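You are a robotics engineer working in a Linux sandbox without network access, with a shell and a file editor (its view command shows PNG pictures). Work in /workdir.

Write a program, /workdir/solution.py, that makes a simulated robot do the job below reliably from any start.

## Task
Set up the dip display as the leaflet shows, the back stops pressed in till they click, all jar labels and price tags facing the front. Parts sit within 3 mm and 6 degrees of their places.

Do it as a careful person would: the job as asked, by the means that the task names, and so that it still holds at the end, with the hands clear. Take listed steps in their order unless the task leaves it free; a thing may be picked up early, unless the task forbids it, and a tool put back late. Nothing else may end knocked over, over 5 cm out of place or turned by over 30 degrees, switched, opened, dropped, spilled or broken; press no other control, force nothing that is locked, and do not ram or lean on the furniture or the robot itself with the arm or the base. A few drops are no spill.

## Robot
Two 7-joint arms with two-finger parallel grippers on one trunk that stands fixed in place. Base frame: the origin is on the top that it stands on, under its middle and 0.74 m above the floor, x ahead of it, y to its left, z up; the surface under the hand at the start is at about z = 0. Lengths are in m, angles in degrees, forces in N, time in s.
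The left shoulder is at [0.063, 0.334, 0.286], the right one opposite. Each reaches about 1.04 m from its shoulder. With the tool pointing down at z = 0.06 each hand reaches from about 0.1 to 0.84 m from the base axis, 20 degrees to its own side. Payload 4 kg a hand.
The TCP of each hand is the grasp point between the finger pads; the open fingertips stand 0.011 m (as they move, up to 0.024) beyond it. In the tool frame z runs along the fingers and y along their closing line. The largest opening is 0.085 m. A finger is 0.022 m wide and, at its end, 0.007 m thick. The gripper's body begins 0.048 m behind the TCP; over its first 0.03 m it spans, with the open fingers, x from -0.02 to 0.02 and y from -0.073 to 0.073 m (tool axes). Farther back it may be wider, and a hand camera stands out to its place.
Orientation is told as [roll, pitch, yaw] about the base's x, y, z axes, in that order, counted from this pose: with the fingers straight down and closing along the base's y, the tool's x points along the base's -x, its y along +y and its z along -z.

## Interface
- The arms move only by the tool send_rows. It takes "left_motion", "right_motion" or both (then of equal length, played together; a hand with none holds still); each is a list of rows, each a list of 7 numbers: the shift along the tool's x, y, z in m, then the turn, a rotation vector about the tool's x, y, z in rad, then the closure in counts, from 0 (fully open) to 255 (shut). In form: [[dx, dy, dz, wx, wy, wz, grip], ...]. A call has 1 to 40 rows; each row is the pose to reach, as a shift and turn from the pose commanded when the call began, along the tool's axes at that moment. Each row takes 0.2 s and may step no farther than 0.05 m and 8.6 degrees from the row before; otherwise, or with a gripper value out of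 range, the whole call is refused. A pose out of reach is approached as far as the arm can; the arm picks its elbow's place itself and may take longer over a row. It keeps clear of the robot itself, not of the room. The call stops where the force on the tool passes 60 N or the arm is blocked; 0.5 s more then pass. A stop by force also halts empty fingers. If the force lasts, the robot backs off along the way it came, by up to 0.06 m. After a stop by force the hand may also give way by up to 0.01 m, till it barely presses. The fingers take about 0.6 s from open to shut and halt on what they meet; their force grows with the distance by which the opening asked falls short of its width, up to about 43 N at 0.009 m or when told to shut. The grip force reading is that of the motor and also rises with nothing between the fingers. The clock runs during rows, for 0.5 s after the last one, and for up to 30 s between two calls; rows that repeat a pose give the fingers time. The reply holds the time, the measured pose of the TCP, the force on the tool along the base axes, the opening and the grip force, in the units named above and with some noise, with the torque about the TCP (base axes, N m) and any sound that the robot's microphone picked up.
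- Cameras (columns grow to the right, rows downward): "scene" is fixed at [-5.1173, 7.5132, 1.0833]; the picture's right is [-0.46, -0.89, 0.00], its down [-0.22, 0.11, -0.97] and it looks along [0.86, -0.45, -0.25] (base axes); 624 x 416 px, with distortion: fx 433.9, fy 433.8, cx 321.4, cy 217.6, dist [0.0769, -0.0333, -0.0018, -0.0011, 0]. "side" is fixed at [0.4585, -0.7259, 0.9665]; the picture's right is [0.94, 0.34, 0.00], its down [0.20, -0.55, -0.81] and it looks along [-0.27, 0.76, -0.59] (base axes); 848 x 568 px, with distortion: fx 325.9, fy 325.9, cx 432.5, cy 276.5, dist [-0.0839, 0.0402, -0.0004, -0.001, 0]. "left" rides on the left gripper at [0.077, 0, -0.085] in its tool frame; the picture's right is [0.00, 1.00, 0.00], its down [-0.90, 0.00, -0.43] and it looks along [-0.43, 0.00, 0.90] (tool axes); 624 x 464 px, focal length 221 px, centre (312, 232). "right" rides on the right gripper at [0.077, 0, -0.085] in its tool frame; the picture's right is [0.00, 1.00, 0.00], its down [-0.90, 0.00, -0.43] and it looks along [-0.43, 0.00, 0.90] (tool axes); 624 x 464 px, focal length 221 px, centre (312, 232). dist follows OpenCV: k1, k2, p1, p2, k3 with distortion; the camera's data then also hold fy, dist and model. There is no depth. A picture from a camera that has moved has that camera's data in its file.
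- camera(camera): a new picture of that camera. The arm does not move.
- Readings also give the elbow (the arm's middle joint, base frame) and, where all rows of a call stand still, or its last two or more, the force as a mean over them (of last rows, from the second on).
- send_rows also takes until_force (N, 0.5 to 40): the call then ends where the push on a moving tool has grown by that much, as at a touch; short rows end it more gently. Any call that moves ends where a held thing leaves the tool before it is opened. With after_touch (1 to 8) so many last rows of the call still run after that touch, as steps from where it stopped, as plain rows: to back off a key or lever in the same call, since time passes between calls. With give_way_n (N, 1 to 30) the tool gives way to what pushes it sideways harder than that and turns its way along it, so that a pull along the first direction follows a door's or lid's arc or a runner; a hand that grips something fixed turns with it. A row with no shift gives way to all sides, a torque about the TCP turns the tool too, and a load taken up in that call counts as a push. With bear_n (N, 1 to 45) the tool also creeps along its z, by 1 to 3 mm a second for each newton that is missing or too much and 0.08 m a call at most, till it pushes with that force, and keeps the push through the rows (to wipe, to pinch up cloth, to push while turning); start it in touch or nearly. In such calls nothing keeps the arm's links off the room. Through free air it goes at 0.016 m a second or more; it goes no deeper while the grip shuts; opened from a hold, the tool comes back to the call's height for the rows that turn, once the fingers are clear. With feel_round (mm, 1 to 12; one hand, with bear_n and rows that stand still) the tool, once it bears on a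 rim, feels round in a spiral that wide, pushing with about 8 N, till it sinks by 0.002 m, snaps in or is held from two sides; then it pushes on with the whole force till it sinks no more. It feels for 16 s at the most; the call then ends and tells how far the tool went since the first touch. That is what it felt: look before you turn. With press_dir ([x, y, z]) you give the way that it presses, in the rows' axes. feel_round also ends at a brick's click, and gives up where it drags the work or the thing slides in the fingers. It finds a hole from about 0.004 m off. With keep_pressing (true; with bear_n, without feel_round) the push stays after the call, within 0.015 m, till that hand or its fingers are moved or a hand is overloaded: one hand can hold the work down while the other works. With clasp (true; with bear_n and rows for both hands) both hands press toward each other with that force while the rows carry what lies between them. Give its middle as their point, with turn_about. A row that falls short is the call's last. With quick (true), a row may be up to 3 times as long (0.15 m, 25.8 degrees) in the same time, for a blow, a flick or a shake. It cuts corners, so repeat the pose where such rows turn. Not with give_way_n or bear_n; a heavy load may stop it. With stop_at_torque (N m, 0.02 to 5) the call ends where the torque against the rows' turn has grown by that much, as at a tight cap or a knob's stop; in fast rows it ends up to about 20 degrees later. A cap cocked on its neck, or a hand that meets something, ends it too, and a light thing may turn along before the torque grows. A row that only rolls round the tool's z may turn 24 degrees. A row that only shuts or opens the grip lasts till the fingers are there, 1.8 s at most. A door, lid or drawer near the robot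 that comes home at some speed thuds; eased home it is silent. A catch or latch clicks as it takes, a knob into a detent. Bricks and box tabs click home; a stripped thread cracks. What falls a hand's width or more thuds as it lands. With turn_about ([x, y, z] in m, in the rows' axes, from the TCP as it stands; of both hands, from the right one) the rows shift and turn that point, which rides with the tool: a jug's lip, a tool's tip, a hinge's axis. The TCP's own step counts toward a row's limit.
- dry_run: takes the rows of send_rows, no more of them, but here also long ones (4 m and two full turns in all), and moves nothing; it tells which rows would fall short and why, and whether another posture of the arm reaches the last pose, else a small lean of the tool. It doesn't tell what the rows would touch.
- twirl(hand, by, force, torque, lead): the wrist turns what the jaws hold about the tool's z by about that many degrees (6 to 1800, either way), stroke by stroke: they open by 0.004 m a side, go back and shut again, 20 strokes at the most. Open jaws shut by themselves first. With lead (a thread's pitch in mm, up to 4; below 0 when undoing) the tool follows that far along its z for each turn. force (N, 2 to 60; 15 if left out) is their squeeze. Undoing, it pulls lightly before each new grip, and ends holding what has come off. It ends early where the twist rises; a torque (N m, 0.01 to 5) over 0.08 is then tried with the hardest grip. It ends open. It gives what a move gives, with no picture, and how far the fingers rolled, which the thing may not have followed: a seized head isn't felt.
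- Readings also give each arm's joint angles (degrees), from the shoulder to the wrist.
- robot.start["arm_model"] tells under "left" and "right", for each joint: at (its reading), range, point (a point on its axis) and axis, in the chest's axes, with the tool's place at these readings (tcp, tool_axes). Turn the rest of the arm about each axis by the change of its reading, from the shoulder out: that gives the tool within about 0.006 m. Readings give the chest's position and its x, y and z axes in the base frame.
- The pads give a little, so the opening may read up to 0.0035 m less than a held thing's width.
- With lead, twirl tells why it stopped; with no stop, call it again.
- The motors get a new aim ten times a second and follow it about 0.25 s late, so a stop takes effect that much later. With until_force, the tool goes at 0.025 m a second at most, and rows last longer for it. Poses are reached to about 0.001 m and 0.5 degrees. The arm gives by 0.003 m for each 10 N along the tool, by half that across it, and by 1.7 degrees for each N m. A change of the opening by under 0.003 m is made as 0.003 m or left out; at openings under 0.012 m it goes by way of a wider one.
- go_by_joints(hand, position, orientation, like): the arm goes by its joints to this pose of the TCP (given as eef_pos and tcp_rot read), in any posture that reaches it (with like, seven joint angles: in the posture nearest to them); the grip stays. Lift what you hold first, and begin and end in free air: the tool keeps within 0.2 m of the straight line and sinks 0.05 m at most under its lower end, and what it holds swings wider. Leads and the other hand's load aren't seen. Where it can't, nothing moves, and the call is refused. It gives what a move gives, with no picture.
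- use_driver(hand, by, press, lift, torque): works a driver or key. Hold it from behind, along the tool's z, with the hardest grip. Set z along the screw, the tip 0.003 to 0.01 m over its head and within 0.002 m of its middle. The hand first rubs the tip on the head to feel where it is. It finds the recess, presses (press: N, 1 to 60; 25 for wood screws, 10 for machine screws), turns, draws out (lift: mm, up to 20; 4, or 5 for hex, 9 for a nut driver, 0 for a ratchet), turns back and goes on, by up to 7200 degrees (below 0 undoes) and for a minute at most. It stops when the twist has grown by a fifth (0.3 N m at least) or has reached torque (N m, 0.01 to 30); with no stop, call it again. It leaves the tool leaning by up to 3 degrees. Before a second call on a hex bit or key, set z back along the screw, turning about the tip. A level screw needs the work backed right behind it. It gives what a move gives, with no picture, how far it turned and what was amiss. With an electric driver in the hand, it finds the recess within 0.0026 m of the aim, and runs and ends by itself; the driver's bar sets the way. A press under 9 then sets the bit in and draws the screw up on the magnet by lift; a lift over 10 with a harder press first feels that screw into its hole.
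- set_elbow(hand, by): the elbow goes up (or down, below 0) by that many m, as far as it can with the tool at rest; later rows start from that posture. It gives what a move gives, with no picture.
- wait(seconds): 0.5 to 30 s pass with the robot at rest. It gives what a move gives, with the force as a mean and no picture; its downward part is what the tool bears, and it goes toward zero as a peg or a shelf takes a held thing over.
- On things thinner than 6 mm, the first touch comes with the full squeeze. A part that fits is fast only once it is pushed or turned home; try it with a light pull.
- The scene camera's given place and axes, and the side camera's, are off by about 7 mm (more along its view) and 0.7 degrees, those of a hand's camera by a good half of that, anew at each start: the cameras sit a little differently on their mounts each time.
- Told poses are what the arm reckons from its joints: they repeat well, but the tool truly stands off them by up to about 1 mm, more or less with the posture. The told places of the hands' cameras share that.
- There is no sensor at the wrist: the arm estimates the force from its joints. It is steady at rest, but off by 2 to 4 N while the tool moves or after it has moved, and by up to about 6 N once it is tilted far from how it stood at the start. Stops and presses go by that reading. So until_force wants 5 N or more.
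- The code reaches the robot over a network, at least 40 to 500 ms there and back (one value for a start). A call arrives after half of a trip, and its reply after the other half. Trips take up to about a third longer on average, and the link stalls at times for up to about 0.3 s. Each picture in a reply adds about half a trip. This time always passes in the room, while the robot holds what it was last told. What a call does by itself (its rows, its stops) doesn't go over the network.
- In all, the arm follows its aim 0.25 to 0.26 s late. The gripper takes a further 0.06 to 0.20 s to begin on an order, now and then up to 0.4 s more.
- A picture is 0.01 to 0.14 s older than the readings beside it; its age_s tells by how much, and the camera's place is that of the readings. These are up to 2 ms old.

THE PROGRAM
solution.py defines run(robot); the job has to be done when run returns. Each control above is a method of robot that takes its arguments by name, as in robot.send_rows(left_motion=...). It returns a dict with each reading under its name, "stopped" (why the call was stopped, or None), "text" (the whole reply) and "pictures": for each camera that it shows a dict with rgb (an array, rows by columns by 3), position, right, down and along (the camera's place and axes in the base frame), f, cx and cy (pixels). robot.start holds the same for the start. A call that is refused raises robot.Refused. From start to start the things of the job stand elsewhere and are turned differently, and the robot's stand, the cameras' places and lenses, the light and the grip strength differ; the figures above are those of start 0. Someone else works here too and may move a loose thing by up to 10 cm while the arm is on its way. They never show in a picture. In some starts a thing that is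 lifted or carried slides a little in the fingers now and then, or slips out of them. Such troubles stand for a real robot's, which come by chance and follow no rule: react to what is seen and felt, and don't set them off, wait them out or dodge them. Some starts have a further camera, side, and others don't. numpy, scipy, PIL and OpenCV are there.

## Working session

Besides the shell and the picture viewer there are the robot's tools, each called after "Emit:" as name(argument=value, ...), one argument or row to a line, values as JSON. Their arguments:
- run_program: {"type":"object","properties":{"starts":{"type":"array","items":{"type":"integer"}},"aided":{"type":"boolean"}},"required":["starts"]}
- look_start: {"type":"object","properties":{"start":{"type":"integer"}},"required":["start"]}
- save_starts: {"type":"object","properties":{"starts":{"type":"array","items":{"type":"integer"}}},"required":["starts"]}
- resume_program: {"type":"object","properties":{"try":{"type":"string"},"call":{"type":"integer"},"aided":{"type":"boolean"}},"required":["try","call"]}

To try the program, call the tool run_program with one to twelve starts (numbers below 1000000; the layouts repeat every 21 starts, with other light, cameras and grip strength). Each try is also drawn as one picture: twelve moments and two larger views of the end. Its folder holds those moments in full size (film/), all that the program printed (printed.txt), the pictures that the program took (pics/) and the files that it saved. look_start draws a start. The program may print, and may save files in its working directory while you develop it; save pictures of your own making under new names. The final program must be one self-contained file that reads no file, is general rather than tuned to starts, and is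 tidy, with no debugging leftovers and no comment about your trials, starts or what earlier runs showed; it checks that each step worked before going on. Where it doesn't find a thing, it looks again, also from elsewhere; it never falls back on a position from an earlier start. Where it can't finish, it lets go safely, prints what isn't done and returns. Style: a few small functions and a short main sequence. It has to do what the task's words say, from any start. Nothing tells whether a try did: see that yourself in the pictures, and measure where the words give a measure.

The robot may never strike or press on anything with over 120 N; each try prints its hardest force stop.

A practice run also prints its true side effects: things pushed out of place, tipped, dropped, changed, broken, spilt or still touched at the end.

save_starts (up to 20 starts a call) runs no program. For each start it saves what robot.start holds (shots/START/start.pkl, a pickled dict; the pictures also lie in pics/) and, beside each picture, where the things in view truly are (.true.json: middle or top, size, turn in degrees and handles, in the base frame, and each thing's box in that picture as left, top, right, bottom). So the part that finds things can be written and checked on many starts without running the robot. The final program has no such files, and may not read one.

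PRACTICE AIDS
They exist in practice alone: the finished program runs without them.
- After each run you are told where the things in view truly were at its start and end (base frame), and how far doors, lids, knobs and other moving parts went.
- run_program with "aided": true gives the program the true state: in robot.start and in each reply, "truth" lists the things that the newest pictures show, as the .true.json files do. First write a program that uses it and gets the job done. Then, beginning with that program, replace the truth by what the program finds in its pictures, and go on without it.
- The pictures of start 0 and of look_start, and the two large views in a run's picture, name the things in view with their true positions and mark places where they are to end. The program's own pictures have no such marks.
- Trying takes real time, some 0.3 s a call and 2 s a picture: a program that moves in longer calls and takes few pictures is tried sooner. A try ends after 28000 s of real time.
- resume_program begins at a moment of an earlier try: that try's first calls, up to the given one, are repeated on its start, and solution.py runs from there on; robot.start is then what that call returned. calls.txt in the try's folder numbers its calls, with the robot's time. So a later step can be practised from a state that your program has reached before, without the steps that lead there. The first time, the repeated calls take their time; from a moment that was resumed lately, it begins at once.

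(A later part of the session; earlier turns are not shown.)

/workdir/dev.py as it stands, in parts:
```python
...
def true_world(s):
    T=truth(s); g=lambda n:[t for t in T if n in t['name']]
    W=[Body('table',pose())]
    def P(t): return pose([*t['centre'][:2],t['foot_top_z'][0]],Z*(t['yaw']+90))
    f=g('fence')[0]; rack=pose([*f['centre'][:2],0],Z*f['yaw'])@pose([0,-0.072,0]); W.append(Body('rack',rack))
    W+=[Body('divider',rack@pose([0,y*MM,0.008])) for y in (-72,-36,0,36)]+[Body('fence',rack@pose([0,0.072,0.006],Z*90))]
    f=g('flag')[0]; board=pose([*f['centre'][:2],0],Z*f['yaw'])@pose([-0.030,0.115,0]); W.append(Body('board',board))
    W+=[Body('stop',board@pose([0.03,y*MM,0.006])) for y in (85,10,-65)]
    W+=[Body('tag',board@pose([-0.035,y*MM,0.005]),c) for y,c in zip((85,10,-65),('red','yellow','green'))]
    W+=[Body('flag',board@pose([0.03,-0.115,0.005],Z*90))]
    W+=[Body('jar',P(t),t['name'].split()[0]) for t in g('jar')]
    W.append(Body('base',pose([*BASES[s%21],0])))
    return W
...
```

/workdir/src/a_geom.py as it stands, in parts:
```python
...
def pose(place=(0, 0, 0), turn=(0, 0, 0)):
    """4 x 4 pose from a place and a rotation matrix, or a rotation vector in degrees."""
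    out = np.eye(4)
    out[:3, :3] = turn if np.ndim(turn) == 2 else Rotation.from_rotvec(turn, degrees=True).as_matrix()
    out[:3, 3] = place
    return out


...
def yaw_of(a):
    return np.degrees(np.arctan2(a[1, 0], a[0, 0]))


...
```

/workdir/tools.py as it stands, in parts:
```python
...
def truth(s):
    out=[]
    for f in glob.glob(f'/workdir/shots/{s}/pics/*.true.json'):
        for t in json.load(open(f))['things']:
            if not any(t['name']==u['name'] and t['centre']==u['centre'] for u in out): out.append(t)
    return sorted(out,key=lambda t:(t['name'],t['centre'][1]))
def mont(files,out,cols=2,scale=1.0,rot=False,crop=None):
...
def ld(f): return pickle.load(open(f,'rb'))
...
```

View /workdir/start0/pics/000_side.png

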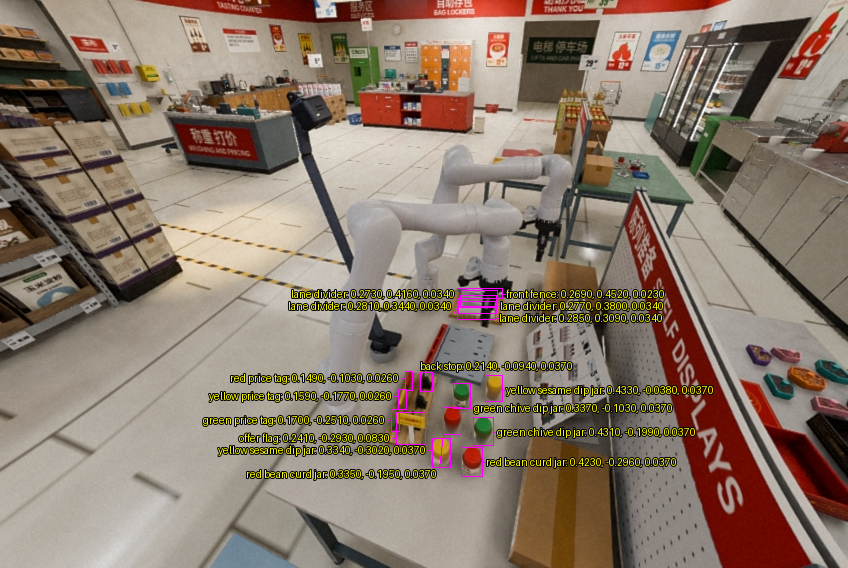

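```bash
cd /workdir && python -c "
from dev import *
for s in range(20):
    W=true_world(s)
    g=lambda k:[b for b in W if b.kind==k]
    f=lambda b:'(%.3f %.3f %4.0f)'%(*b.pose[:2,3],yaw_of(b.pose))
    st=ld(f'shots/{s}/start.pkl')
    print(s,'base',f(g('base')[0]),'rack',f(g('rack')[0]),'board',f(g('board')[0]),'L',st['left_eef_pos'],'R',st['right_eef_pos'], list(st['pictures']))
    print('     ',' '.join(b.colour[0]+f(b) for b in g('jar')))
mont(['runs/005_start0/leaf14.png','runs/004_start0/leaf1.png','runs/004_start0/base2.png','runs/004_start0/board0.png'],'m1.png',2,1.4,rot=True)
"; ls runs/005_start0 runs/006_start0 runs/007_start18; cat shots/0/pics/000_right.true.json | head -60
```

```text
0 base (0.290 0.100    0) rack (0.277 0.380    6) board (0.195 -0.183    8) L [0.4899, 0.3613, 0.3463] R [0.3761, -0.0048, 0.326] ['scene', 'right', 'left', 'side']
      g(0.431 -0.199  -26) g(0.337 -0.103   59) r(0.423 -0.296   69) r(0.335 -0.195  -40) y(0.334 -0.302   25) y(0.433 -0.038  -33)
1 base (0.240 -0.250    0) rack (0.208 0.029   27) board (0.115 -0.565    7) L [0.3763, -0.0098, 0.348] R [0.0645, -0.8018, 0.2695] ['scene', 'right', 'left', 'side']
      g(0.440 -0.558  -36) g(0.258 -0.450   59) r(0.437 -0.655   69) r(0.285 -0.545  -40) y(0.268 -0.642   16) y(0.389 -0.426    2)
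2 base (0.290 0.200    0) rack (0.340 0.448  -10) board (0.179 -0.127  -21) L [0.4348, 0.5356, 0.272] R [0.3717, 0.0569, 0.2757] ['scene', 'right', 'left', 'side']
      g(0.485 -0.085  -57) g(0.335 -0.010   55) r(0.432 -0.223   60) r(0.335 -0.095  -40) y(0.339 -0.218   15) y(0.430 0.008  -17)
3 base (0.290 0.200    0) rack (0.187 0.487   -1) board (0.185 -0.136    7) L [0.4272, 0.5797, 0.3159] R [0.3761, 0.013, 0.2781] ['scene', 'right', 'left', 'side']
      g(0.420 -0.095  -40) g(0.326 -0.008   57) r(0.492 -0.192   41) r(0.335 -0.095  -40) y(0.339 -0.229   58) y(0.420 -0.010  -15)
4 base (0.290 0.200    0) rack (0.296 0.473   25) board (0.122 -0.090   -1) L [0.4722, 0.4915, 0.2902] R [0.3759, 0.0161, 0.2702] ['scene', 'right', 'left', 'side']
      g(0.430 -0.096  -55) g(0.335 -0.010   55) r(0.422 -0.221   29) r(0.250 -0.030  -26) y(0.343 -0.166   -1) y(0.457 0.065 -160)
5 base (0.240 0.250    0) rack (0.248 0.514   10) board (0.146 -0.045  -10) L [0.4336, 0.6154, 0.2448] R [0.3745, 0.0361, 0.2808] ['scene', 'right', 'left', 'side']
      g(0.417 -0.029   -9) g(0.288 0.048   74) r(0.388 -0.138   35) r(0.285 -0.045  -40) y(0.293 -0.142   28) y(0.387 0.115  -41)
6 base (0.290 0.200    0) rack (0.334 0.495  -11) board (0.181 -0.078  -18) L [0.4495, 0.6031, 0.2703] R [0.3717, 0.0584, 0.2986] ['scene', 'right', 'left', 'side']
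      g(0.508 -0.076  -25) g(0.334 -0.006   55) r(0.470 -0.203   67) r(0.335 -0.095  -40) y(0.335 -0.203   17) y(0.430 0.012  -15)
7 base (0.290 -0.100    0) rack (0.186 0.157    0) board (0.214 -0.434   -4) L [0.543, -0.0215, 0.2853] R [0.4693, -0.518, 0.2717] ['scene', 'right', 'left']
      g(0.420 -0.395  -40) g(0.338 -0.300   65) r(0.501 -0.439   80) r(0.335 -0.395  -40) y(0.345 -0.492   27) y(0.445 -0.303  -25)
8 base (0.290 0.200    0) rack (0.256 0.502   14) board (0.163 -0.124   19) L [0.4581, 0.5971, 0.2564] R [0.3762, 0.0087, 0.3143] ['scene', 'right', 'left', 'side']
      g(0.490 -0.078  -50) g(0.325 -0.018   67) r(0.458 -0.188   75) r(0.338 -0.097  -89) y(0.348 -0.207   24) y(0.427 0.010  -16)
9 base (0.290 0.200    0) rack (0.313 0.501   -6) board (0.124 -0.076    3) L [0.4184, 0.6253, 0.2633] R [0.3728, 0.05, 0.3412] ['scene', 'right', 'left', 'side']
      g(0.404 -0.114  -24) g(0.238 0.008   84) r(0.425 -0.195   87) r(0.244 -0.087  -61) y(0.325 -0.213   10) y(0.424 -0.002  -24)
10 base (0.240 -0.250    0) rack (0.242 0.019   20) board (0.115 -0.584  -28) L [0.5365, -0.0852, 0.3139] R [0.0618, -0.6759, 0.3105] ['scene', 'right', 'left', 'side']
      g(0.384 -0.494  -62) g(0.295 -0.456   44) r(0.389 -0.648   59) r(0.285 -0.545  -40) y(0.270 -0.631   -3) y(0.413 -0.366   15)
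11 base (0.290 0.200    0) rack (0.312 0.471   -2) board (0.150 -0.099    2) L [0.4331, 0.4972, 0.2519] R [0.3759, 0.0152, 0.2687] ['scene', 'right', 'left']
      g(0.411 -0.078  -52) g(0.301 0.005   47) r(0.507 -0.136   49) r(0.292 -0.099  -18) y(0.397 -0.198    3) y(0.440 0.031    0)
12 base (0.290 -0.200    0) rack (0.222 0.098   24) board (0.205 -0.546    6) L [0.4507, -0.0919, 0.2467] R [0.2062, -0.7817, 0.2827] ['scene', 'right', 'left', 'side']
      g(0.427 -0.483  -68) g(0.335 -0.410   55) r(0.443 -0.611   45) r(0.335 -0.495  -40) y(0.339 -0.628   14) y(0.439 -0.377   -8)
13 base (0.240 0.250    0) rack (0.192 0.531 -100) board (0.123 -0.063    2) L [0.4726, 0.5854, 0.2454] R [0.3703, 0.0659, 0.2668] ['scene', 'right', 'left', 'side']
      g(0.402 -0.059  -95) g(0.245 0.053   53) r(0.414 -0.156   31) r(0.285 -0.045  -40) y(0.253 -0.171   52) y(0.381 0.048  -31)
14 base (0.240 -0.250    0) rack (0.222 0.046   -6) board (0.074 -0.568   22) L [0.371, -0.0607, 0.3439] R [0.0646, -0.8022, 0.2957] ['scene', 'right', 'left']
      g(0.426 -0.544  -38) g(0.281 -0.461   71) r(0.391 -0.672   69) r(0.285 -0.545  -40) y(0.289 -0.638    5) y(0.388 -0.408   20)
15 base (0.290 -0.200    0) rack (0.189 0.067   -6) board (0.188 -0.535   11) L [0.5409, -0.0545, 0.3119] R [0.0617, -0.6764, 0.3451] ['scene', 'right', 'left']
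      g(0.420 -0.495  -40) g(0.335 -0.408   58) r(0.504 -0.508   82) r(0.335 -0.495  -40) y(0.323 -0.618    3) y(0.423 -0.384   -6)
16 base (0.240 0.250    0) rack (0.241 0.504    4) board (0.132 -0.024   -8) L [0.4267, 0.6198, 0.2496] R [0.3755, 0.0195, 0.3344] ['scene', 'right', 'left', 'side']
      g(0.380 -0.048   -5) g(0.263 0.049   57) r(0.390 -0.146   93) r(0.285 -0.045  -40) y(0.305 -0.160   37) y(0.397 0.100  -10)
17 base (0.290 0.200    0) rack (0.261 0.464    7) board (0.180 -0.086   18) L [0.4663, 0.59, 0.2419] R [0.3729, 0.051, 0.2587] ['scene', 'right', 'left', 'side']
      g(0.420 -0.095  -40) g(0.350 -0.010   77) r(0.511 -0.130   90) r(0.335 -0.095  -40) y(0.408 -0.196    6) y(0.434 0.028   13)
18 base (0.240 -0.250    0) rack (0.184 -0.004    0) board (0.097 -0.562   -1) L [0.4518, -0.0862, 0.2849] R [0.0645, -0.8018, 0.2669] ['scene', 'right', 'left']
      g(0.403 -0.560  -52) g(0.290 -0.453   53) r(0.420 -0.661   58) r(0.285 -0.545  -40) y(0.293 -0.658   24) y(0.371 -0.442   -1)
19 base (0.290 0.200    0) rack (0.353 0.456  -30) board (0.139 -0.112   -1) L [0.4204, 0.624, 0.2628] R [0.369, 0.0728, 0.35] ['scene', 'right', 'left', 'side']
      g(0.429 -0.003  -15) g(0.269 0.003   20) r(0.487 -0.201   74) r(0.335 -0.095  -40) y(0.383 -0.203   19) y(0.451 0.101    8)
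runs/005_start0:
calls.txt
div_above.pkl
div_above.png
div_held.pkl
div_held.png
div_pre.pkl
div_pre.png
div_show.pkl
div_show.png
div_side0.pkl
div_side0.png
div_side1.pkl
div_side1.png
div_side2.pkl
div_side2.png
div_up.pkl
div_up.png
film
film.png
leaf00.pkl
leaf00.png
leaf01.pkl
leaf01.png
leaf02.pkl
leaf02.png
leaf03.pkl
leaf03.png
leaf04.pkl
leaf04.png
leaf10.pkl
leaf10.png
leaf11.pkl
leaf11.png
leaf12.pkl
leaf12.png
leaf13.pkl
leaf13.png
leaf14.pkl
leaf14.png
pics
printed.txt
solution.py

runs/006_start0:
cal0.pkl
cal0.png
cal1.pkl
cal1.png
cal10.pkl
cal10.png
cal11.pkl
cal11.png
cal2.pkl
cal2.png
cal3.pkl
cal3.png
cal4.pkl
cal4.png
cal5.pkl
cal5.png
cal6.pkl
cal6.png
cal7.pkl
cal7.png
cal8.pkl
cal8.png
cal9.pkl
cal9.png
calls.txt
fence_above.pkl
fence_above.png
fence_held.pkl
fence_held.png
fence_own0.pkl
fence_own0.png
fence_pre.pkl
fence_pre.png
fence_show.pkl
fence_show.png
fence_side0.pkl
fence_side0.png
fence_up.pkl
fence_up.png
film
film.png
pics
printed.txt
solution.py
stop0.pkl
stop0.png
stop1.pkl
stop1.png
stop2.pkl
stop2.png
stop3.pkl
stop3.png
stop_above.pkl
stop_above.png
stop_held.pkl
stop_held.png
stop_own0.pkl
stop_own0.png
stop_own1.pkl
stop_own1.png
stop_own2.pkl
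stop_own2.png
stop_pre.pkl
stop_pre.png
stop_show.pkl
stop_show.png
stop_side0.pkl
stop_side0.png
stop_side1.pkl
stop_side1.png
stop_side2.pkl
stop_side2.png
stop_up.pkl
stop_up.png
tag_above.pkl
tag_above.png
tag_held.pkl
tag_held.png
tag_own0.pkl
tag_own0.png
tag_own1.pkl
tag_own1.png
tag_own2.pkl
tag_own2.png
tag_pre.pkl
tag_pre.png
tag_show.pkl
tag_show.png
tag_side0.pkl
tag_side0.png
tag_side1.pkl
tag_side1.png
tag_side2.pkl
tag_side2.png
tag_up.pkl
tag_up.png

runs/007_start18:
a+y.pkl
a+y.png
a-y.pkl
a-y.png
b.pkl
b.png
calls.txt
film
film.png
pics
printed.txt
solution.py
{"time_s": 0.0, "things": [{"name": "lane divider", "centre": [0.273, 0.416, 0.034], "size": [0.004, 0.16, 0.052], "yaw": -84.0, "tilt": 0, "foot_top_z": [0.008, 0.06], "box": [566, 43, 624, 168]}, {"name": "lane divider", "centre": [0.277, 0.38, 0.034], "size": [0.004, 0.16, 0.052], "yaw": -84.0, "tilt": 0, "foot_top_z": [0.008, 0.06], "box": [543, 46, 610, 171]}, {"name": "lane divider", "centre": [0.281, 0.344, 0.034], "size": [0.004, 0.16, 0.052], "yaw": -84.0, "tilt": 0, "foot_top_z": [0.008, 0.06], "box": [519, 49, 580, 173]}, {"name": "lane divider", "centre": [0.285, 0.309, 0.034], "size": [0.004, 0.16, 0.052], "yaw": -84.0, "tilt": 0, "foot_top_z": [0.008, 0.06], "box": [496, 53, 551, 176]}, {"name": "front fence", "centre": [0.269, 0.452, 0.023], "size": [0.208, 0.004, 0.034], "yaw": 6.0, "tilt": 0, "foot_top_z": [0.006, 0.04], "box": [577, 90, 624, 180]}, {"name": "red price tag", "centre": [0.149, -0.103, 0.026], "size": [0.056, 0.009, 0.042], "yaw": -82.0, "tilt": 0, "foot_top_z": [0.005, 0.047], "box": [207, 0, 259, 13]}, {"name": "red bean curd jar", "centre": [0.335, -0.195, 0.037], "size": [0.054, 0.054, 0.074], "yaw": -130.0, "tilt": 0, "foot_top_z": [0.0, 0.074], "box": [162, 136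, 217, 174]}, {"name": "red bean curd jar", "centre": [0.423, -0.296, 0.037], "size": [0.054, 0.054, 0.074], "yaw": -21.0, "tilt": 0, "foot_top_z": [0.0, 0.074], "box": [114, 188, 172, 228]}, {"name": "yellow price tag", "centre": [0.159, -0.177, 0.026], "size": [0.056, 0.009, 0.042], "yaw": -82.0, "tilt": 0, "foot_top_z": [0.005, 0.047], "box": [144, 0, 203, 23]}, {"name": "yellow sesame dip jar", "centre": [0.334, -0.302, 0.037], "size": [0.054, 0.054, 0.074], "yaw": -65.0, "tilt": 0, "foot_top_z": [0.0, 0.074], "box": [86, 135, 155, 174]}, {"name": "yellow sesame dip jar", "centre": [0.433, -0.038, 0.037], "size": [0.054, 0.054, 0.074], "yaw": -123.0, "tilt": 0, "foot_top_z": [0.0, 0.074], "box": [276, 193, 308, 234]}, {"name": "green price tag", "centre": [0.17, -0.251, 0.026], "size": [0.056, 0.009, 0.042], "yaw": -82.0, "tilt": 0, "foot_top_z": [0.005, 0.047], "box": [86, 5, 149, 32]}, {"name": "green chive dip jar", "centre": [0.337, -0.103, 0.037], "size": [0.054, 0.054, 0.074], "yaw": -31.0, "tilt": 0, "foot_top_z": [0.0, 0.074], "box": [227, 137, 270, 176]}, {"name": "green chive dip jar", "centre": [0.431, -0.199, 0.037], "size": [0.054, 0.054, 0.074], "yaw": -116.0, "tilt": 0, "foot_top_z": [0.0, 0.074], "box": [177, 192, 224, 233]}, {"name": "offer flag", "centre": [0.241, -0.293, 0.083], "size": [0.08, 0.005, 0.155], "yaw": 8.0, "tilt": 1, "foot_top_z": [0.005, 0.16], "box": [0, 16, 119, 114]}, {"name": "back stop", "centre": [0.214, -0.094, 0.037], "size": [0.044, 0.032, 0.062], "yaw": -82.0, "tilt": 0, "foot_top_z": [0.006, 0.068], "box": [218, 35, 262, 79]}]}
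```

View /workdir/m1.png

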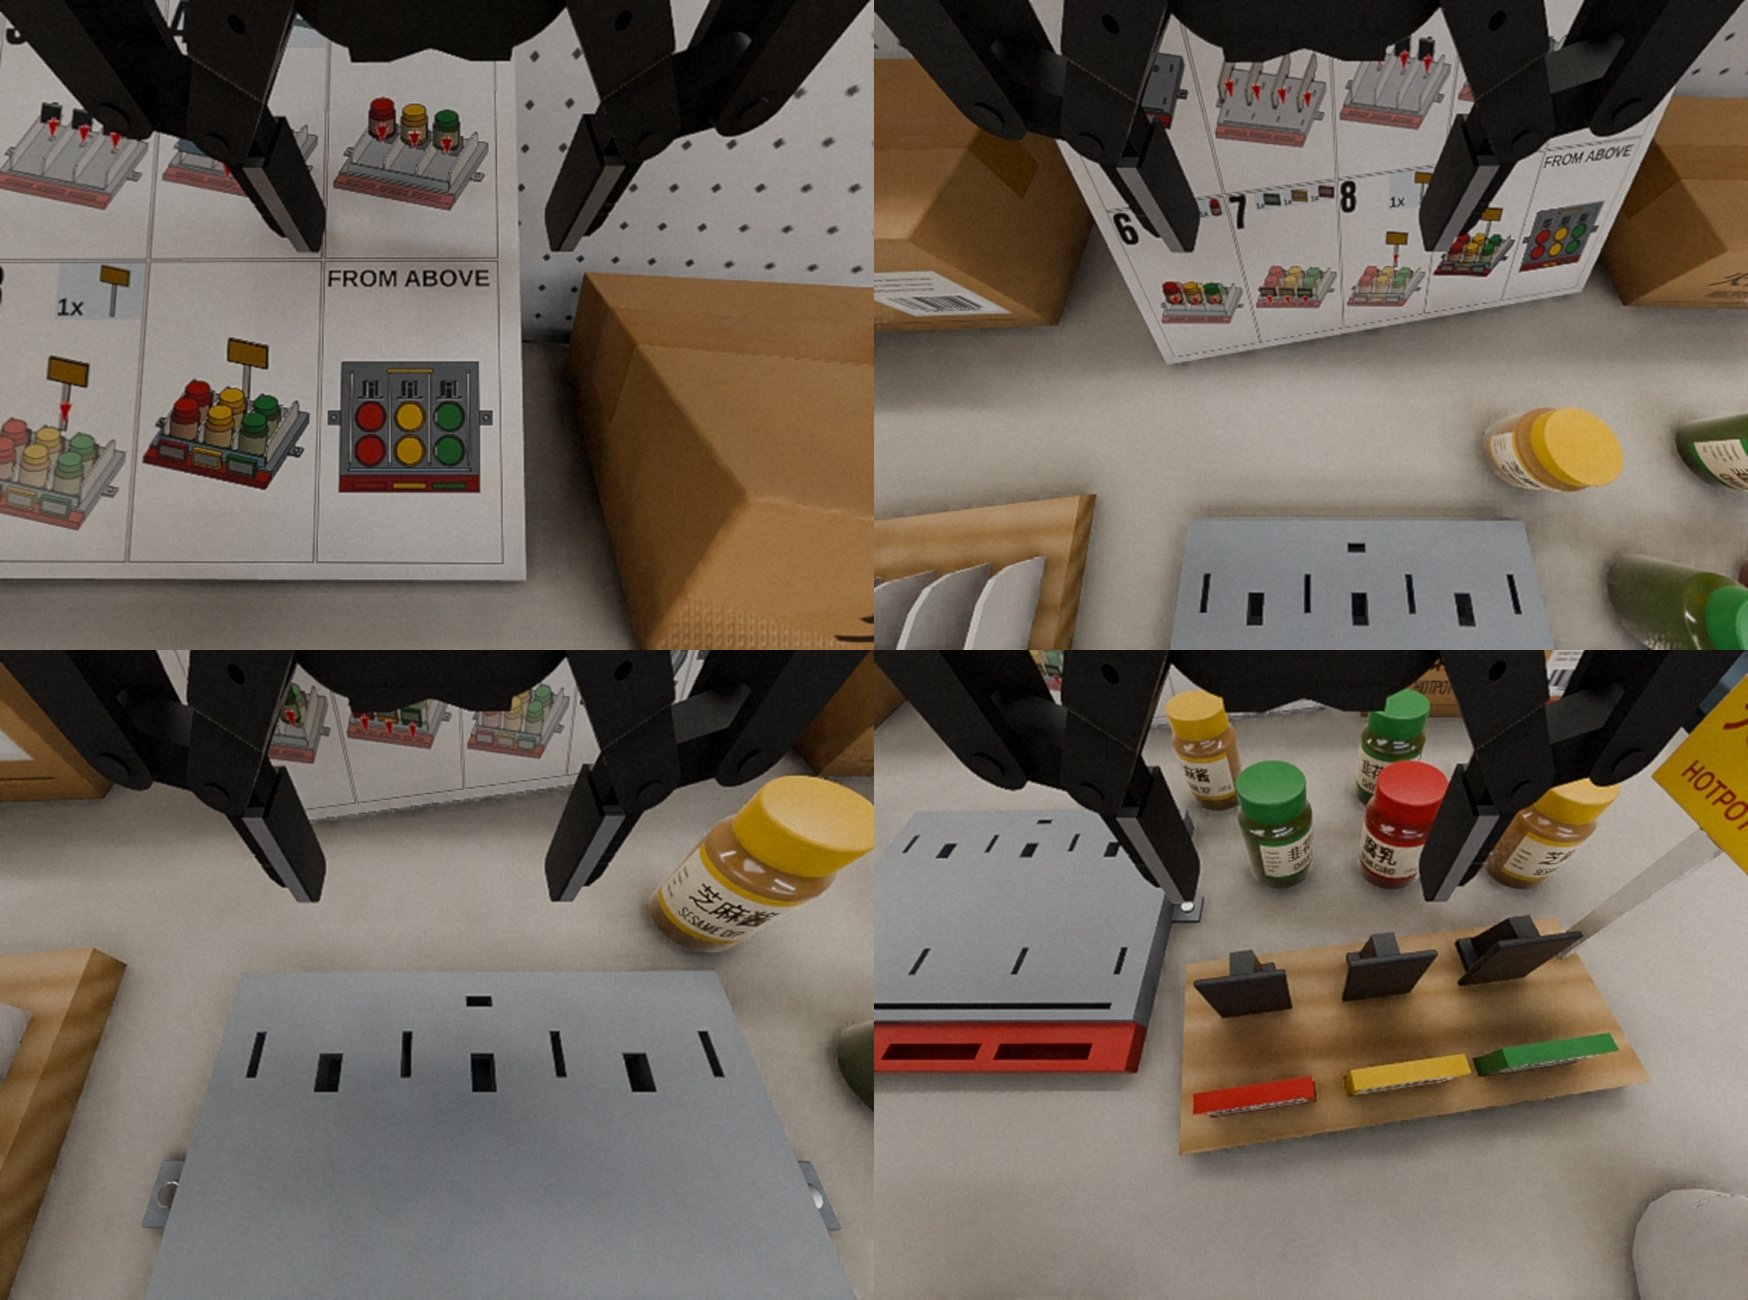

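```bash
cd /workdir && python -c "
from dev import *
for t in truth(13):
    if 'div' in t['name'] or 'fence' in t['name']: print(t)
st=ld('shots/0/start.pkl')
for k,v in st['arm_model']['left'].items(): print(k,v)
print(st['arm_model'].keys(), st.keys())
print(st['text'][:1500])
"; grep -h -i "goto\|fall short\|stopped" runs/007_start18/printed.txt | cut -c1-420 | head -20; tail -5 runs/006_start0/calls.txt; tail -25 solution.py
```

```text
{'name': 'fence holder', 'centre': [0.263, 0.518, 0.01], 'size': [0.18, 0.23, 0.02], 'yaw': -100.0, 'tilt': 0, 'foot_top_z': [0.0, 0.02], 'box': [395, 129, 417, 133]}
{'name': 'front fence', 'centre': [0.275, 0.589, 0.023], 'size': [0.208, 0.004, 0.034], 'yaw': -10.0, 'tilt': 0, 'foot_top_z': [0.006, 0.04], 'box': [397, 128, 410, 131]}
{'name': 'lane divider', 'centre': [0.251, 0.447, 0.034], 'size': [0.004, 0.16, 0.052], 'yaw': -100.0, 'tilt': 0, 'foot_top_z': [0.008, 0.06]}
{'name': 'lane divider', 'centre': [0.257, 0.482, 0.034], 'size': [0.004, 0.16, 0.052], 'yaw': -100.0, 'tilt': 0, 'foot_top_z': [0.008, 0.06]}
{'name': 'lane divider', 'centre': [0.263, 0.518, 0.034], 'size': [0.004, 0.16, 0.052], 'yaw': -100.0, 'tilt': 0, 'foot_top_z': [0.008, 0.06]}
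{'name': 'lane divider', 'centre': [0.269, 0.553, 0.034], 'size': [0.004, 0.16, 0.052], 'yaw': -100.0, 'tilt': 0, 'foot_top_z': [0.008, 0.06]}
at [36.95, 23.31, 63.22, 81.36, -20.68, 87.79, -154.87]
range [[-175.0, 175.0], [-126.0, 126.0], [-175.0, 175.0], [2.0, 145.0], [-175.0, 175.0], [-117.0, 117.0], [-175.0, 175.0]]
point [[0.06, 0.33, -0.1283], [0.0632, 0.3343, 0.0], [0.1336, 0.2893, 0.1932], [0.2026, 0.2339, 0.3842], [0.3936, 0.3167, 0.374], [0.4896, 0.3614, 0.3699], [0.4897, 0.3613, 0.2024]]
axis [[0.0, 0.0, -1.0], [0.6012, 0.7991, 0.0], [0.3162, -0.2379, 0.9184], [-0.3843, 0.853, 0.3532], [0.905, 0.4236, -0.0383], [-0.4239, 0.9057, 0.0004], [0.0, 0.0004, -1.0]]
slides [False, False, False, False, False, False, False]
tcp [0.4897, 0.3614, 0.0604]
tool_axes [[-1.0, 0.0009, 0.0], [0.0009, 1.0, 0.0004], [0.0, 0.0004, -1.0]]
dict_keys(['left', 'right']) dict_keys(['stopped', 'text', 't', 'left_eef_pos', 'left_tcp_rot', 'left_ft_force', 'left_torque', 'left_finger_gap', 'left_grip_force', 'left_joint angles', 'left_elbow', 'right_eef_pos', 'right_tcp_rot', 'right_ft_force', 'right_torque', 'right_finger_gap', 'right_grip_force', 'right_joint angles', 'right_elbow', 'chest position', 'chest axes', 'pictures', 'arm_model'])
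t: 0.0
left_eef_pos: [0.4899, 0.3613, 0.3463]
left_tcp_rot: [0.0, 0.0, -0.1]
left_ft_force: [0.0, 0.0, 0.0]
left_torque: [0.0, 0.0, 0.0]
left_finger_gap: 0.0853
left_grip_force: 0.1
left_joint angles: [37.0, 23.3, 63.2, 81.4, -20.7, 87.8, -154.9]
left_elbow: [0.2031, 0.2341, 0.67]
right_eef_pos: [0.3761, -0.0048, 0.326]
right_tcp_rot: [0.0, 0.0, 0.0]
right_ft_force: [0.0, 0.0, 0.0]
right_torque: [0.0, 0.0, 0.0]
right_finger_gap: 0.0853
right_grip_force: 0.1
right_joint angles: [44.8, 19.9, -1.3, 78.6, 0.4, 81.6, 133.9]
right_elbow: [0.1651, -0.2331, 0.6819]
chest position: [0.0001, -0.0, 0.2858]
chest axes: [[1.0, -0.0004, 0.0], [0.0004, 1.0, 0.0], [0.0, 0.0, 1.0]]
goto [  73.   37.    6.   64.   -4.   79. -158.] [  74.   37.    8.   64.   -5.   79. -157.] [-0.2  0.1 -0.4] None 18.1
face +y -0.318 0 0 left hand would fall short: row 3 (row 3: the arm would meet the robot's body; short by 0.055 m and 0.0 degrees; no clear posture reaches the last pose from here)
face +y -0.318 0 10 left hand would fall short: row 3 (row 3: the arm would meet the robot's body; short by 0.043 m and 0.0 degrees; no clear posture reaches the last pose from here)
face +y -0.318 0 20 left hand would fall short: row 3 (row 3: the arm would meet the robot's body; short by 0.029 m and 0.0 degrees; no clear posture reaches the last pose from here)
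face +y -0.318 0 30 left hand would fall short: row 3 (row 3: the arm would meet the robot's body; short by 0.019 m and 0.0 degrees; no clear posture reaches the last pose from here)
face +y -0.318 0 40 left hand would fall short: row 3 (row 3: the arm would meet the robot's body; short by 0.015 m and 0.0 degrees; no clear posture reaches the last pose from here)
face +y -0.318 0 50 left hand would fall short: row 3 (row 3: the arm would meet the robot's body; short by 0.01 m and 0.0 degrees; no clear posture reaches the last pose from here)
face +y -0.318 0.022 0 left hand would fall short: row 3 (row 3: the arm would meet the other arm; short by 0.035 m and 0.0 degrees; no clear posture reaches the last pose from here)
face +y -0.318 0.022 10 left hand would fall short: row 3 (row 3: the arm would meet the robot's body; short by 0.021 m and 0.0 degrees; no clear posture reaches the last pose from here)
face +y -0.318 0.022 20 left hand would fall short: row 3 (row 3: the arm would meet the robot's body; short by 0.009 m and 0.0 degrees; no clear posture reaches the last pose from here)
goto [74. 37.  7. 64. -4. 79. 23.] [72. 37.  4. 64. -3. 79. 22.] [-0.3  0.2 -0.1] None 40.2
face -y -0.318 0 0 left hand would fall short: row 3 (row 3: the arm would meet the robot's body; short by 0.055 m and 0.0 degrees; no clear posture reaches the last pose from here)
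face -y -0.318 0 10 left hand would fall short: row 3 (row 3: the arm would meet the other arm; short by 0.052 m and 0.0 degrees; no clear posture reaches the last pose from here)
face -y -0.318 0 20 left hand would fall short: row 3 (row 3: the arm would meet the other arm; short by 0.04 m and 0.0 degrees; no clear posture reaches the last pose from here)
face -y -0.318 0 30 left hand would fall short: row 3 (row 3: the arm would meet the other arm; short by 0.021 m and 0.0 degrees; no clear posture reaches the last pose from here)
face -y -0.318 0 40 left hand would fall short: row 3 (row 3: the arm would meet the robot's body; short by 0.015 m and 0.0 degrees; no clear posture reaches the last pose from here)
face -y -0.318 0 50 left hand would fall short: row 3 (row 3: the arm would meet the robot's body; short by 0.01 m and 0.0 degrees; no clear posture reaches the last pose from here)
face -y -0.318 0.022 0 left hand would fall short: row 3 (row 3: the arm would meet the robot's body; short by 0.053 m and 0.0 degrees; no clear posture reaches the last pose from here)
face -y -0.318 0.022 10 left hand would fall short: row 3 (row 3: the arm would meet the other arm; short by 0.044 m and 0.0 degrees; no clear posture reaches the last pose from here)
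face -y -0.318 0.022 20 left hand would fall short: row 3 (row 3: the arm would meet the other arm; short by 0.025 m and 0.0 degrees; no clear posture reaches the last pose from here)
131 200.8 s send_rows
132 203.4 s send_rows
133 205.1 s send_rows
134 206.1 s send_rows
135 207.7 s send_rows
        if tag: pickle.dump({'pic':p,'p':s.mp,'R':s.mR,'gap':s.gap,'truth':r.get('truth'),'q':s.q},open(tag+'.pkl','wb')); cv2.imwrite(tag+'.png',p['rgb'][...,::-1])
        return p
def row(h,p,R,g): return [*map(float,h.R.T@(np.array(p)-h.p)),*map(float,Rot.from_matrix(h.R.T@R).as_rotvec()),g]
def run(robot):
    L=Hand(robot,'left'); R=Hand(robot,'right')
    R.move([0.2,-0.75,0.35]); 
    for camside,yaw in (('+y',-90),('-y',90)):
        L.goto([0.25,-0.2,0.25],rot(0,0,yaw)); L.move(grip=228)
        L.pic('a'+camside); robot.camera(camera='scene')
        for lane in (-0.318,-0.25):
          for off in (0,0.022):
            for lean in (0,10,20,30,40,50):
                Rr=Rot.from_euler('x',-lean,degrees=True).as_matrix()@rot(0,0,yaw)
                p=np.array([0.126,lane+off,0.042])-Rr[:,2]*0.018
                r=robot.dry_run(left_motion=[row(L,p+[0.1,0.1,0.1],Rr,228),row(L,p+[0.1,0.1,0.0],Rr,228),row(L,p,Rr,228)])
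                print('face',camside,lane,off,lean,r['text'][:260])
    for camside,yaw in (('+x',180),('-x',0)):
        L.goto([0.3,-0.2,0.25],rot(0,0,yaw)); L.move(grip=90)
        for lane in (-0.318,-0.25):
            for lean in (0,10,20,30,40):
                Rr=Rot.from_euler('y',lean,degrees=True).as_matrix()@rot(0,0,yaw)
                p=np.array([0.126,lane,0.042])-Rr[:,2]*0.012
                r=robot.dry_run(left_motion=[row(L,p+[0.15,0.0,0.1],Rr,90),row(L,p+[0.15,0,0.0],Rr,90),row(L,p,Rr,90)])
                print('edge',camside,lane,lean,r['text'][:260])
    L.goto([0.26,-0.25,0.2],rot(0,0,180)); L.move(grip=0); L.pic('b')
```

```bash
cd /workdir && sed -i "s/g('fence')\[0\]/g('front fence')[0]/" dev.py && sed -e 's/left hand would fall short: row . (row .: the arm would//' -e 's/; no clear posture reaches the last pose from here)/ NP/' -e 's/ and 0.0 degrees//' runs/007_start18/printed.txt | grep -v "^goto" | awk '/-0.318 0.022|-0.25 0 |^edge/' | cut -c1-110; grep -l "holder\|board" shots/*/pics/*.true.json | head; grep -ho '"name": "[a-z ]*"' shots/*/pics/*.true.json | sort | uniq -c; cat runs/006_start0/printed.txt | tail -30 | cut -c1-300
```

```text
face +y -0.318 0.022 0  meet the other arm; short by 0.035 m NP
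face +y -0.318 0.022 10  meet the robot's body; short by 0.021 m NP
face +y -0.318 0.022 20  meet the robot's body; short by 0.009 m NP
face +y -0.318 0.022 30 every row is in reach
face +y -0.318 0.022 40 every row is in reach
face +y -0.318 0.022 50 every row is in reach
face +y -0.25 0 0 every row is in reach
face +y -0.25 0 10 every row is in reach
face +y -0.25 0 20 every row is in reach
face +y -0.25 0 30 every row is in reach
face +y -0.25 0 40 every row is in reach
face +y -0.25 0 50 every row is in reach
face -y -0.318 0.022 0  meet the robot's body; short by 0.053 m NP
face -y -0.318 0.022 10  meet the other arm; short by 0.044 m NP
face -y -0.318 0.022 20  meet the other arm; short by 0.025 m NP
face -y -0.318 0.022 30  meet the robot's body; short by 0.004 m NP
face -y -0.318 0.022 40 every row is in reach
face -y -0.318 0.022 50 every row is in reach
face -y -0.25 0 0  meet the robot's body; short by 0.034 m; no clear posture reaches the last pose from here; 
face -y -0.25 0 10  meet the robot's body; short by 0.012 m; no clear posture reaches the last pose from here;
face -y -0.25 0 20 every row is in reach
face -y -0.25 0 30 every row is in reach
face -y -0.25 0 40 every row is in reach
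face -y -0.25 0 50 every row is in reach
edge +x -0.318 0  meet the robot's body; short by 0.046 m NP
edge +x -0.318 10  meet the robot's body; short by 0.029 m NP
edge +x -0.318 20 left hand would fall short: row 1, 3 (row 1: joint 4 at its end (1 is at the shoulder); shor
edge +x -0.318 30 left hand would fall short: row 1, 2, 3 (row 1: joint 4 at its end (1 is at the shoulder); s
edge +x -0.318 40 left hand would fall short: row 1, 2, 3 (row 1: joint 4 at its end (1 is at the shoulder); s
edge +x -0.25 0  meet the other arm; short by 0.004 m; no clear posture reaches the last pose from here; it do
edge +x -0.25 10 every row is in reach
edge +x -0.25 20 every row is in reach
edge +x -0.25 30 every row is in reach
edge +x -0.25 40 every row is in reach
edge -x -0.318 0  meet the robot's body; short by 0.09 m NP
edge -x -0.318 10  meet the robot's body; short by 0.069 m NP
edge -x -0.318 20 left hand would fall short: row 1, 3 (row 1: joint 4 at its end (1 is at the shoulder); shor
edge -x -0.318 30 left hand would fall short: row 1, 2, 3 (row 1: joint 4 at its end (1 is at the shoulder); s
edge -x -0.318 40 left hand would fall short: row 1, 2, 3 (row 1: joint 4 at its end (1 is at the shoulder); s
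edge -x -0.25 0  meet the robot's body; short by 0.048 m; no clear posture reaches the last pose from here; it
edge -x -0.25 10  meet the other arm; short by 0.019 m; no clear posture reaches the last pose from here; it d
edge -x -0.25 20 every row is in reach
edge -x -0.25 30 every row is in reach
edge -x -0.25 40 every row is in reach
shots/13/pics/000_left.true.json
shots/13/pics/000_right.true.json
shots/13/pics/000_scene.true.json
shots/13/pics/000_side.true.json
    117 "name": "back stop"
      4 "name": "fence holder"
     75 "name": "front fence"
    150 "name": "green chive dip jar"
     68 "name": "green price tag"
    300 "name": "lane divider"
     75 "name": "offer flag"
    150 "name": "red bean curd jar"
     51 "name": "red price tag"
      4 "name": "shelf fittings carton"
     56 "name": "yellow price tag"
    150 "name": "yellow sesame dip jar"
goto [ 76.  21.  10.  87.  -4.  72. -74.] [ 75.  21.   8.  87.  -3.  72. -75.] [-0.3 -0.4  0. ] None 59.9
stop 0.012 42.8 [2.3 1.  1.7]
0.012 [ 0.3 -0.5  1.6]
goto [ 22.  15.  16. 134. -85.  72. -34.] [ 22.  15.  16. 134. -85.  72. -34.] [-0.1     0.5888 -0.2729] None 81.0
goto [ -7.  13.  14.  84.  -3.  84. 111.] [ -6.  13.  14.  84.  -3.  84. 110.] [ 0.1  0.  -0.1] None 95.5
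stopped stopped in row 1 (left hand): the force on the tool changed by as much as was asked; the commanded pose now lies on the row's line, as far along as the tool got 0.013612494260788506 0.17315466812085228
[ 0.2193 -0.0925  0.0766] [-0.9  2.1  2.2]
goto [79. 20.  1. 89. -0. 71.  4.] [77. 20. -2. 89.  1. 71.  3.] [-0.1 -0.1 -0.5] None 113.3
tag 0.0088 42.4 [0.2 0.4 3.2]
0.0088 [ 3.1 -0.4  1.5]
goto [ 19.  15.  12. 134. -85.  71. -34.] [ 16.  15.  10. 134. -85.  70. -34.] [-0.5    -0.3112 -0.2729] None 134.0
goto [ -7.  13.  14.  84.  -3.  84. 111.] [ -6.  13.  14.  84.  -4.  84. 111.] [-0.2  0.3  0. ] None 148.6
[ 0.149  -0.1034  0.0524] [0.8 1.4 1.6]
goto [-19.  -7.  11. 120.   1.  67.  23.] [-16.  -7.  13. 120.   1.  67.  22.] [ 0.  -0.3  0.4] None 166.5
fence 0.0041 38.1 [0.4 1.9 2.3]
0.0041 [1.2 1.2 1.9]
goto [ 19.  15.  12. 134. -85.  71. -34.] [ 16.  15.  10. 134. -85.  70. -34.] [-0.1     0.1888 -0.2729] None 186.3
goto [ -7.  13.  14.  84.  -3.  84. 111.] [ -7.  13.  13.  84.  -3.  84. 110.] [ 0.1 -0.4  0. ] None 196.4
[0.2695 0.4519 0.0478] [0.3 0.2 3.9]
```

```bash
cd /workdir && grep -h "fall short" runs/00[3-7]*/printed.txt | sed -e 's/^.*fall short/fall short/' -e 's/[0-9]\+\(\.[0-9]\+\)\?/N/g' | sort | uniq -c | sort -rn | cut -c1-420; python -c "
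from dev import *
for t in truth(13):
    if 'carton' in t['name']: print(t)
"; sed -n 1,12p runs/006_start0/solution.py | head -3; grep -n "def run" -A12 runs/006_start0/solution.py | head -5
```

```text
     17 fall short: row N (row N: the arm would meet the robot's body; short by N m and N degrees; no clear posture reaches the last pose from here)
      6 fall short: row N (row N: the arm would meet the other arm; short by N m and N degrees; no clear posture reaches the last pose from here)
      4 fall short: row N (row N: the arm would meet the robot's body; short by N m and N degrees; no clear posture reaches the last pose from here; it does with the tool turned by [-N, N, N] degrees about the base axes)
      2 fall short: row N, N, N (row N: joint N at its end (N is at the shoulder); short by N m and N degrees; no clear posture reaches the last pose from here; it does with the tool turned by [-N, N, N] degrees about the base axes)
      2 fall short: row N (row N: the arm would meet the other arm; short by N m and N degrees; no clear posture reaches the last pose from here; it does with the tool turned by [-N, N, N] degrees about the base axes)
      1 fall short: row N, N, N (row N: joint N at its end (N is at the shoulder); short by N m and N degrees; no clear posture reaches the last pose from here; it does with the tool turned by [-N, -N, N] degrees about the base axes)
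      1 fall short: row N, N, N (row N: joint N at its end (N is at the shoulder); short by N m and N degrees; no clear posture reaches the last pose from here)
      1 fall short: row N, N (row N: joint N at its end (N is at the shoulder); short by N m and N degrees; no clear posture reaches the last pose from here; it does with the tool turned by [-N, N, N] degrees about the base axes)
      1 fall short: row N, N (row N: joint N at its end (N is at the shoulder); short by N m and N degrees; no clear posture reaches the last pose from here)
      1 fall short': 'row N (row N: joint N at its end (N is at the shoulder); short by N m and N degrees; no clear posture reaches the last pose from here; it does with the tool turned by [-N, -N, -N] degrees about the base axes)', 'truth': [{'name': 'lane divider', 'centre': [N, N, N], 'size': [N, N, N], 'yaw': -N, 'tilt': N, 'foot_top_z': [N, N]}, {'name': 'lane divider', 'centre': [N, N, N], 'size': [N, N, N], 'y
{'name': 'shelf fittings carton', 'centre': [0.605, 0.69, 0.065], 'size': [0.3, 0.22, 0.13], 'yaw': -88.0, 'tilt': 0, 'foot_top_z': [0.0, 0.13], 'box': [365, 120, 389, 134]}
import numpy as np
from scipy.spatial.transform import Rotation as Rot
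R0=np.diag([-1.,1,-1])
73:def run(robot):
74-    L=Hand(robot,'left'); R=Hand(robot,'right')
75-    L.move([0.35,0.55,0.3])
76-    c=np.array([0.285,0.105,0.02])
77-    # calibration views
```

View /workdir/shots/18/pics/000_scene.png

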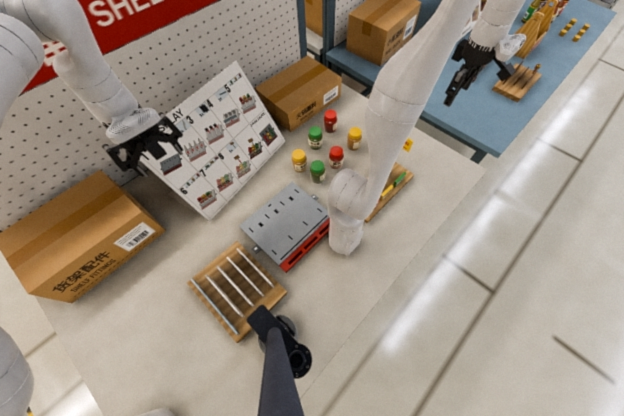

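```bash
cd /workdir && df -h . | tail -1; ls runs/006_start0/pics | head -8; cat runs/006_start0/pics/$(ls runs/006_start0/pics | grep json | sed -n 6p) | head -c 700; du -sh runs/006_start0; head -5 runs/006_start0/calls.txt; python -c "
from dev import *
for s in range(20):
    st=ld(f'shots/{s}/start.pkl'); print(s,st['chest position'],st['left_joint angles'],st['left_tcp_rot'],st['right_joint angles'],st['right_tcp_rot'])
" | head -12
```

```text
/dev/vda        252G  1.7G   80G   3% /
000_left.json
000_left.png
000_right.json
000_right.png
000_scene.json
000_scene.png
000_side.json
000_side.png
{"position": [0.3314, 0.1043, 0.1837], "right": [-0.0039, 1.0, -0.0005], "down": [0.9978, 0.004, 0.0656], "along": [0.0656, -0.0002, -0.9979], "f": 220.6, "cx": 312.0, "cy": 232.0, "age_s": 0.023}79M	runs/006_start0
1 2.5 s send_rows
2 4.5 s send_rows
3 4.6 s camera
4 6.2 s send_rows
5 6.3 s camera
0 [0.0001, -0.0, 0.2858] [37.0, 23.3, 63.2, 81.4, -20.7, 87.8, -154.9] [0.0, 0.0, -0.1] [44.8, 19.9, -1.3, 78.6, 0.4, 81.6, 133.9] [0.0, 0.0, 0.0]
1 [-0.0, 0.0, 0.2857] [46.1, 21.0, -1.3, 72.9, 0.5, 86.1, 132.7] [0.0, -0.1, 0.0] [-77.6, 24.2, 18.3, 83.5, -7.8, 73.6, -83.5] [0.0, -0.1, -0.1]
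2 [0.0, -0.0001, 0.2858] [-7.6, 19.0, 29.3, 92.1, -9.7, 71.4, -141.2] [0.0, 0.0, -0.1] [52.1, 27.1, 1.8, 76.8, -0.8, 76.1, 129.6] [0.0, 0.0, -0.1]
3 [-0.0001, -0.0001, 0.2858] [-17.2, 19.2, 24.7, 82.8, -8.0, 79.7, -137.8] [0.0, 0.0, -0.1] [46.7, 23.0, -0.7, 82.8, 0.3, 74.1, 132.5] [0.0, 0.0, -0.1]
4 [0.0001, 0.0, 0.2859] [13.1, 24.2, 52.1, 87.3, -19.4, 78.0, -139.4] [0.0, 0.0, -0.1] [47.1, 23.6, -0.6, 83.4, 0.2, 73.1, 132.3] [-0.1, 0.0, 0.0]
5 [-0.0001, -0.0002, 0.2858] [-24.8, 25.2, 19.1, 86.9, -8.6, 69.4, -134.7] [0.0, 0.0, 0.0] [49.6, 25.0, 0.6, 79.2, -0.3, 75.8, 131.1] [0.0, 0.0, 0.0]
6 [-0.0, 0.0001, 0.2857] [-21.9, 24.9, 20.5, 82.6, -8.8, 74.1, -136.9] [0.0, 0.0, -0.1] [52.2, 26.6, 1.9, 73.3, -0.9, 80.1, 129.6] [0.1, 0.0, -0.1]
7 [0.0002, -0.0001, 0.2858] [31.2, 43.0, -12.1, 47.8, 8.2, 89.8, 139.9] [0.0, 0.0, 0.0] [1.1, 23.5, 38.3, 87.8, -14.9, 74.0, -140.9] [0.1, 0.0, 0.0]
8 [0.0, 0.0002, 0.2857] [-19.6, 26.1, 22.4, 83.6, -10.1, 72.3, -137.0] [0.0, 0.0, -0.1] [46.1, 21.4, -1.0, 78.4, 0.3, 80.1, 132.8] [0.1, 0.0, -0.1]
9 [0.0002, 0.0, 0.2859] [-29.4, 23.4, 15.3, 85.7, -6.3, 71.8, -134.5] [0.0, 0.0, -0.1] [52.4, 25.0, 3.5, 68.0, -1.6, 87.0, 130.9] [0.1, 0.1, -0.1]
10 [0.0001, 0.0001, 0.2858] [41.9, 50.7, 4.2, 26.2, -3.3, 103.2, 140.1] [0.0, 0.0, 0.0] [-87.1, 5.9, 3.2, 99.6, -0.4, 74.6, -89.7] [0.1, 0.0, 0.0]
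11 [0.0001, 0.0, 0.2859] [9.0, 19.7, 45.2, 98.4, -14.9, 68.0, -139.7] [0.1, -0.1, -0.2] [47.5, 23.5, 0.1, 83.8, -0.1, 72.7, 132.6] [0.0, 0.0, 0.0]
```

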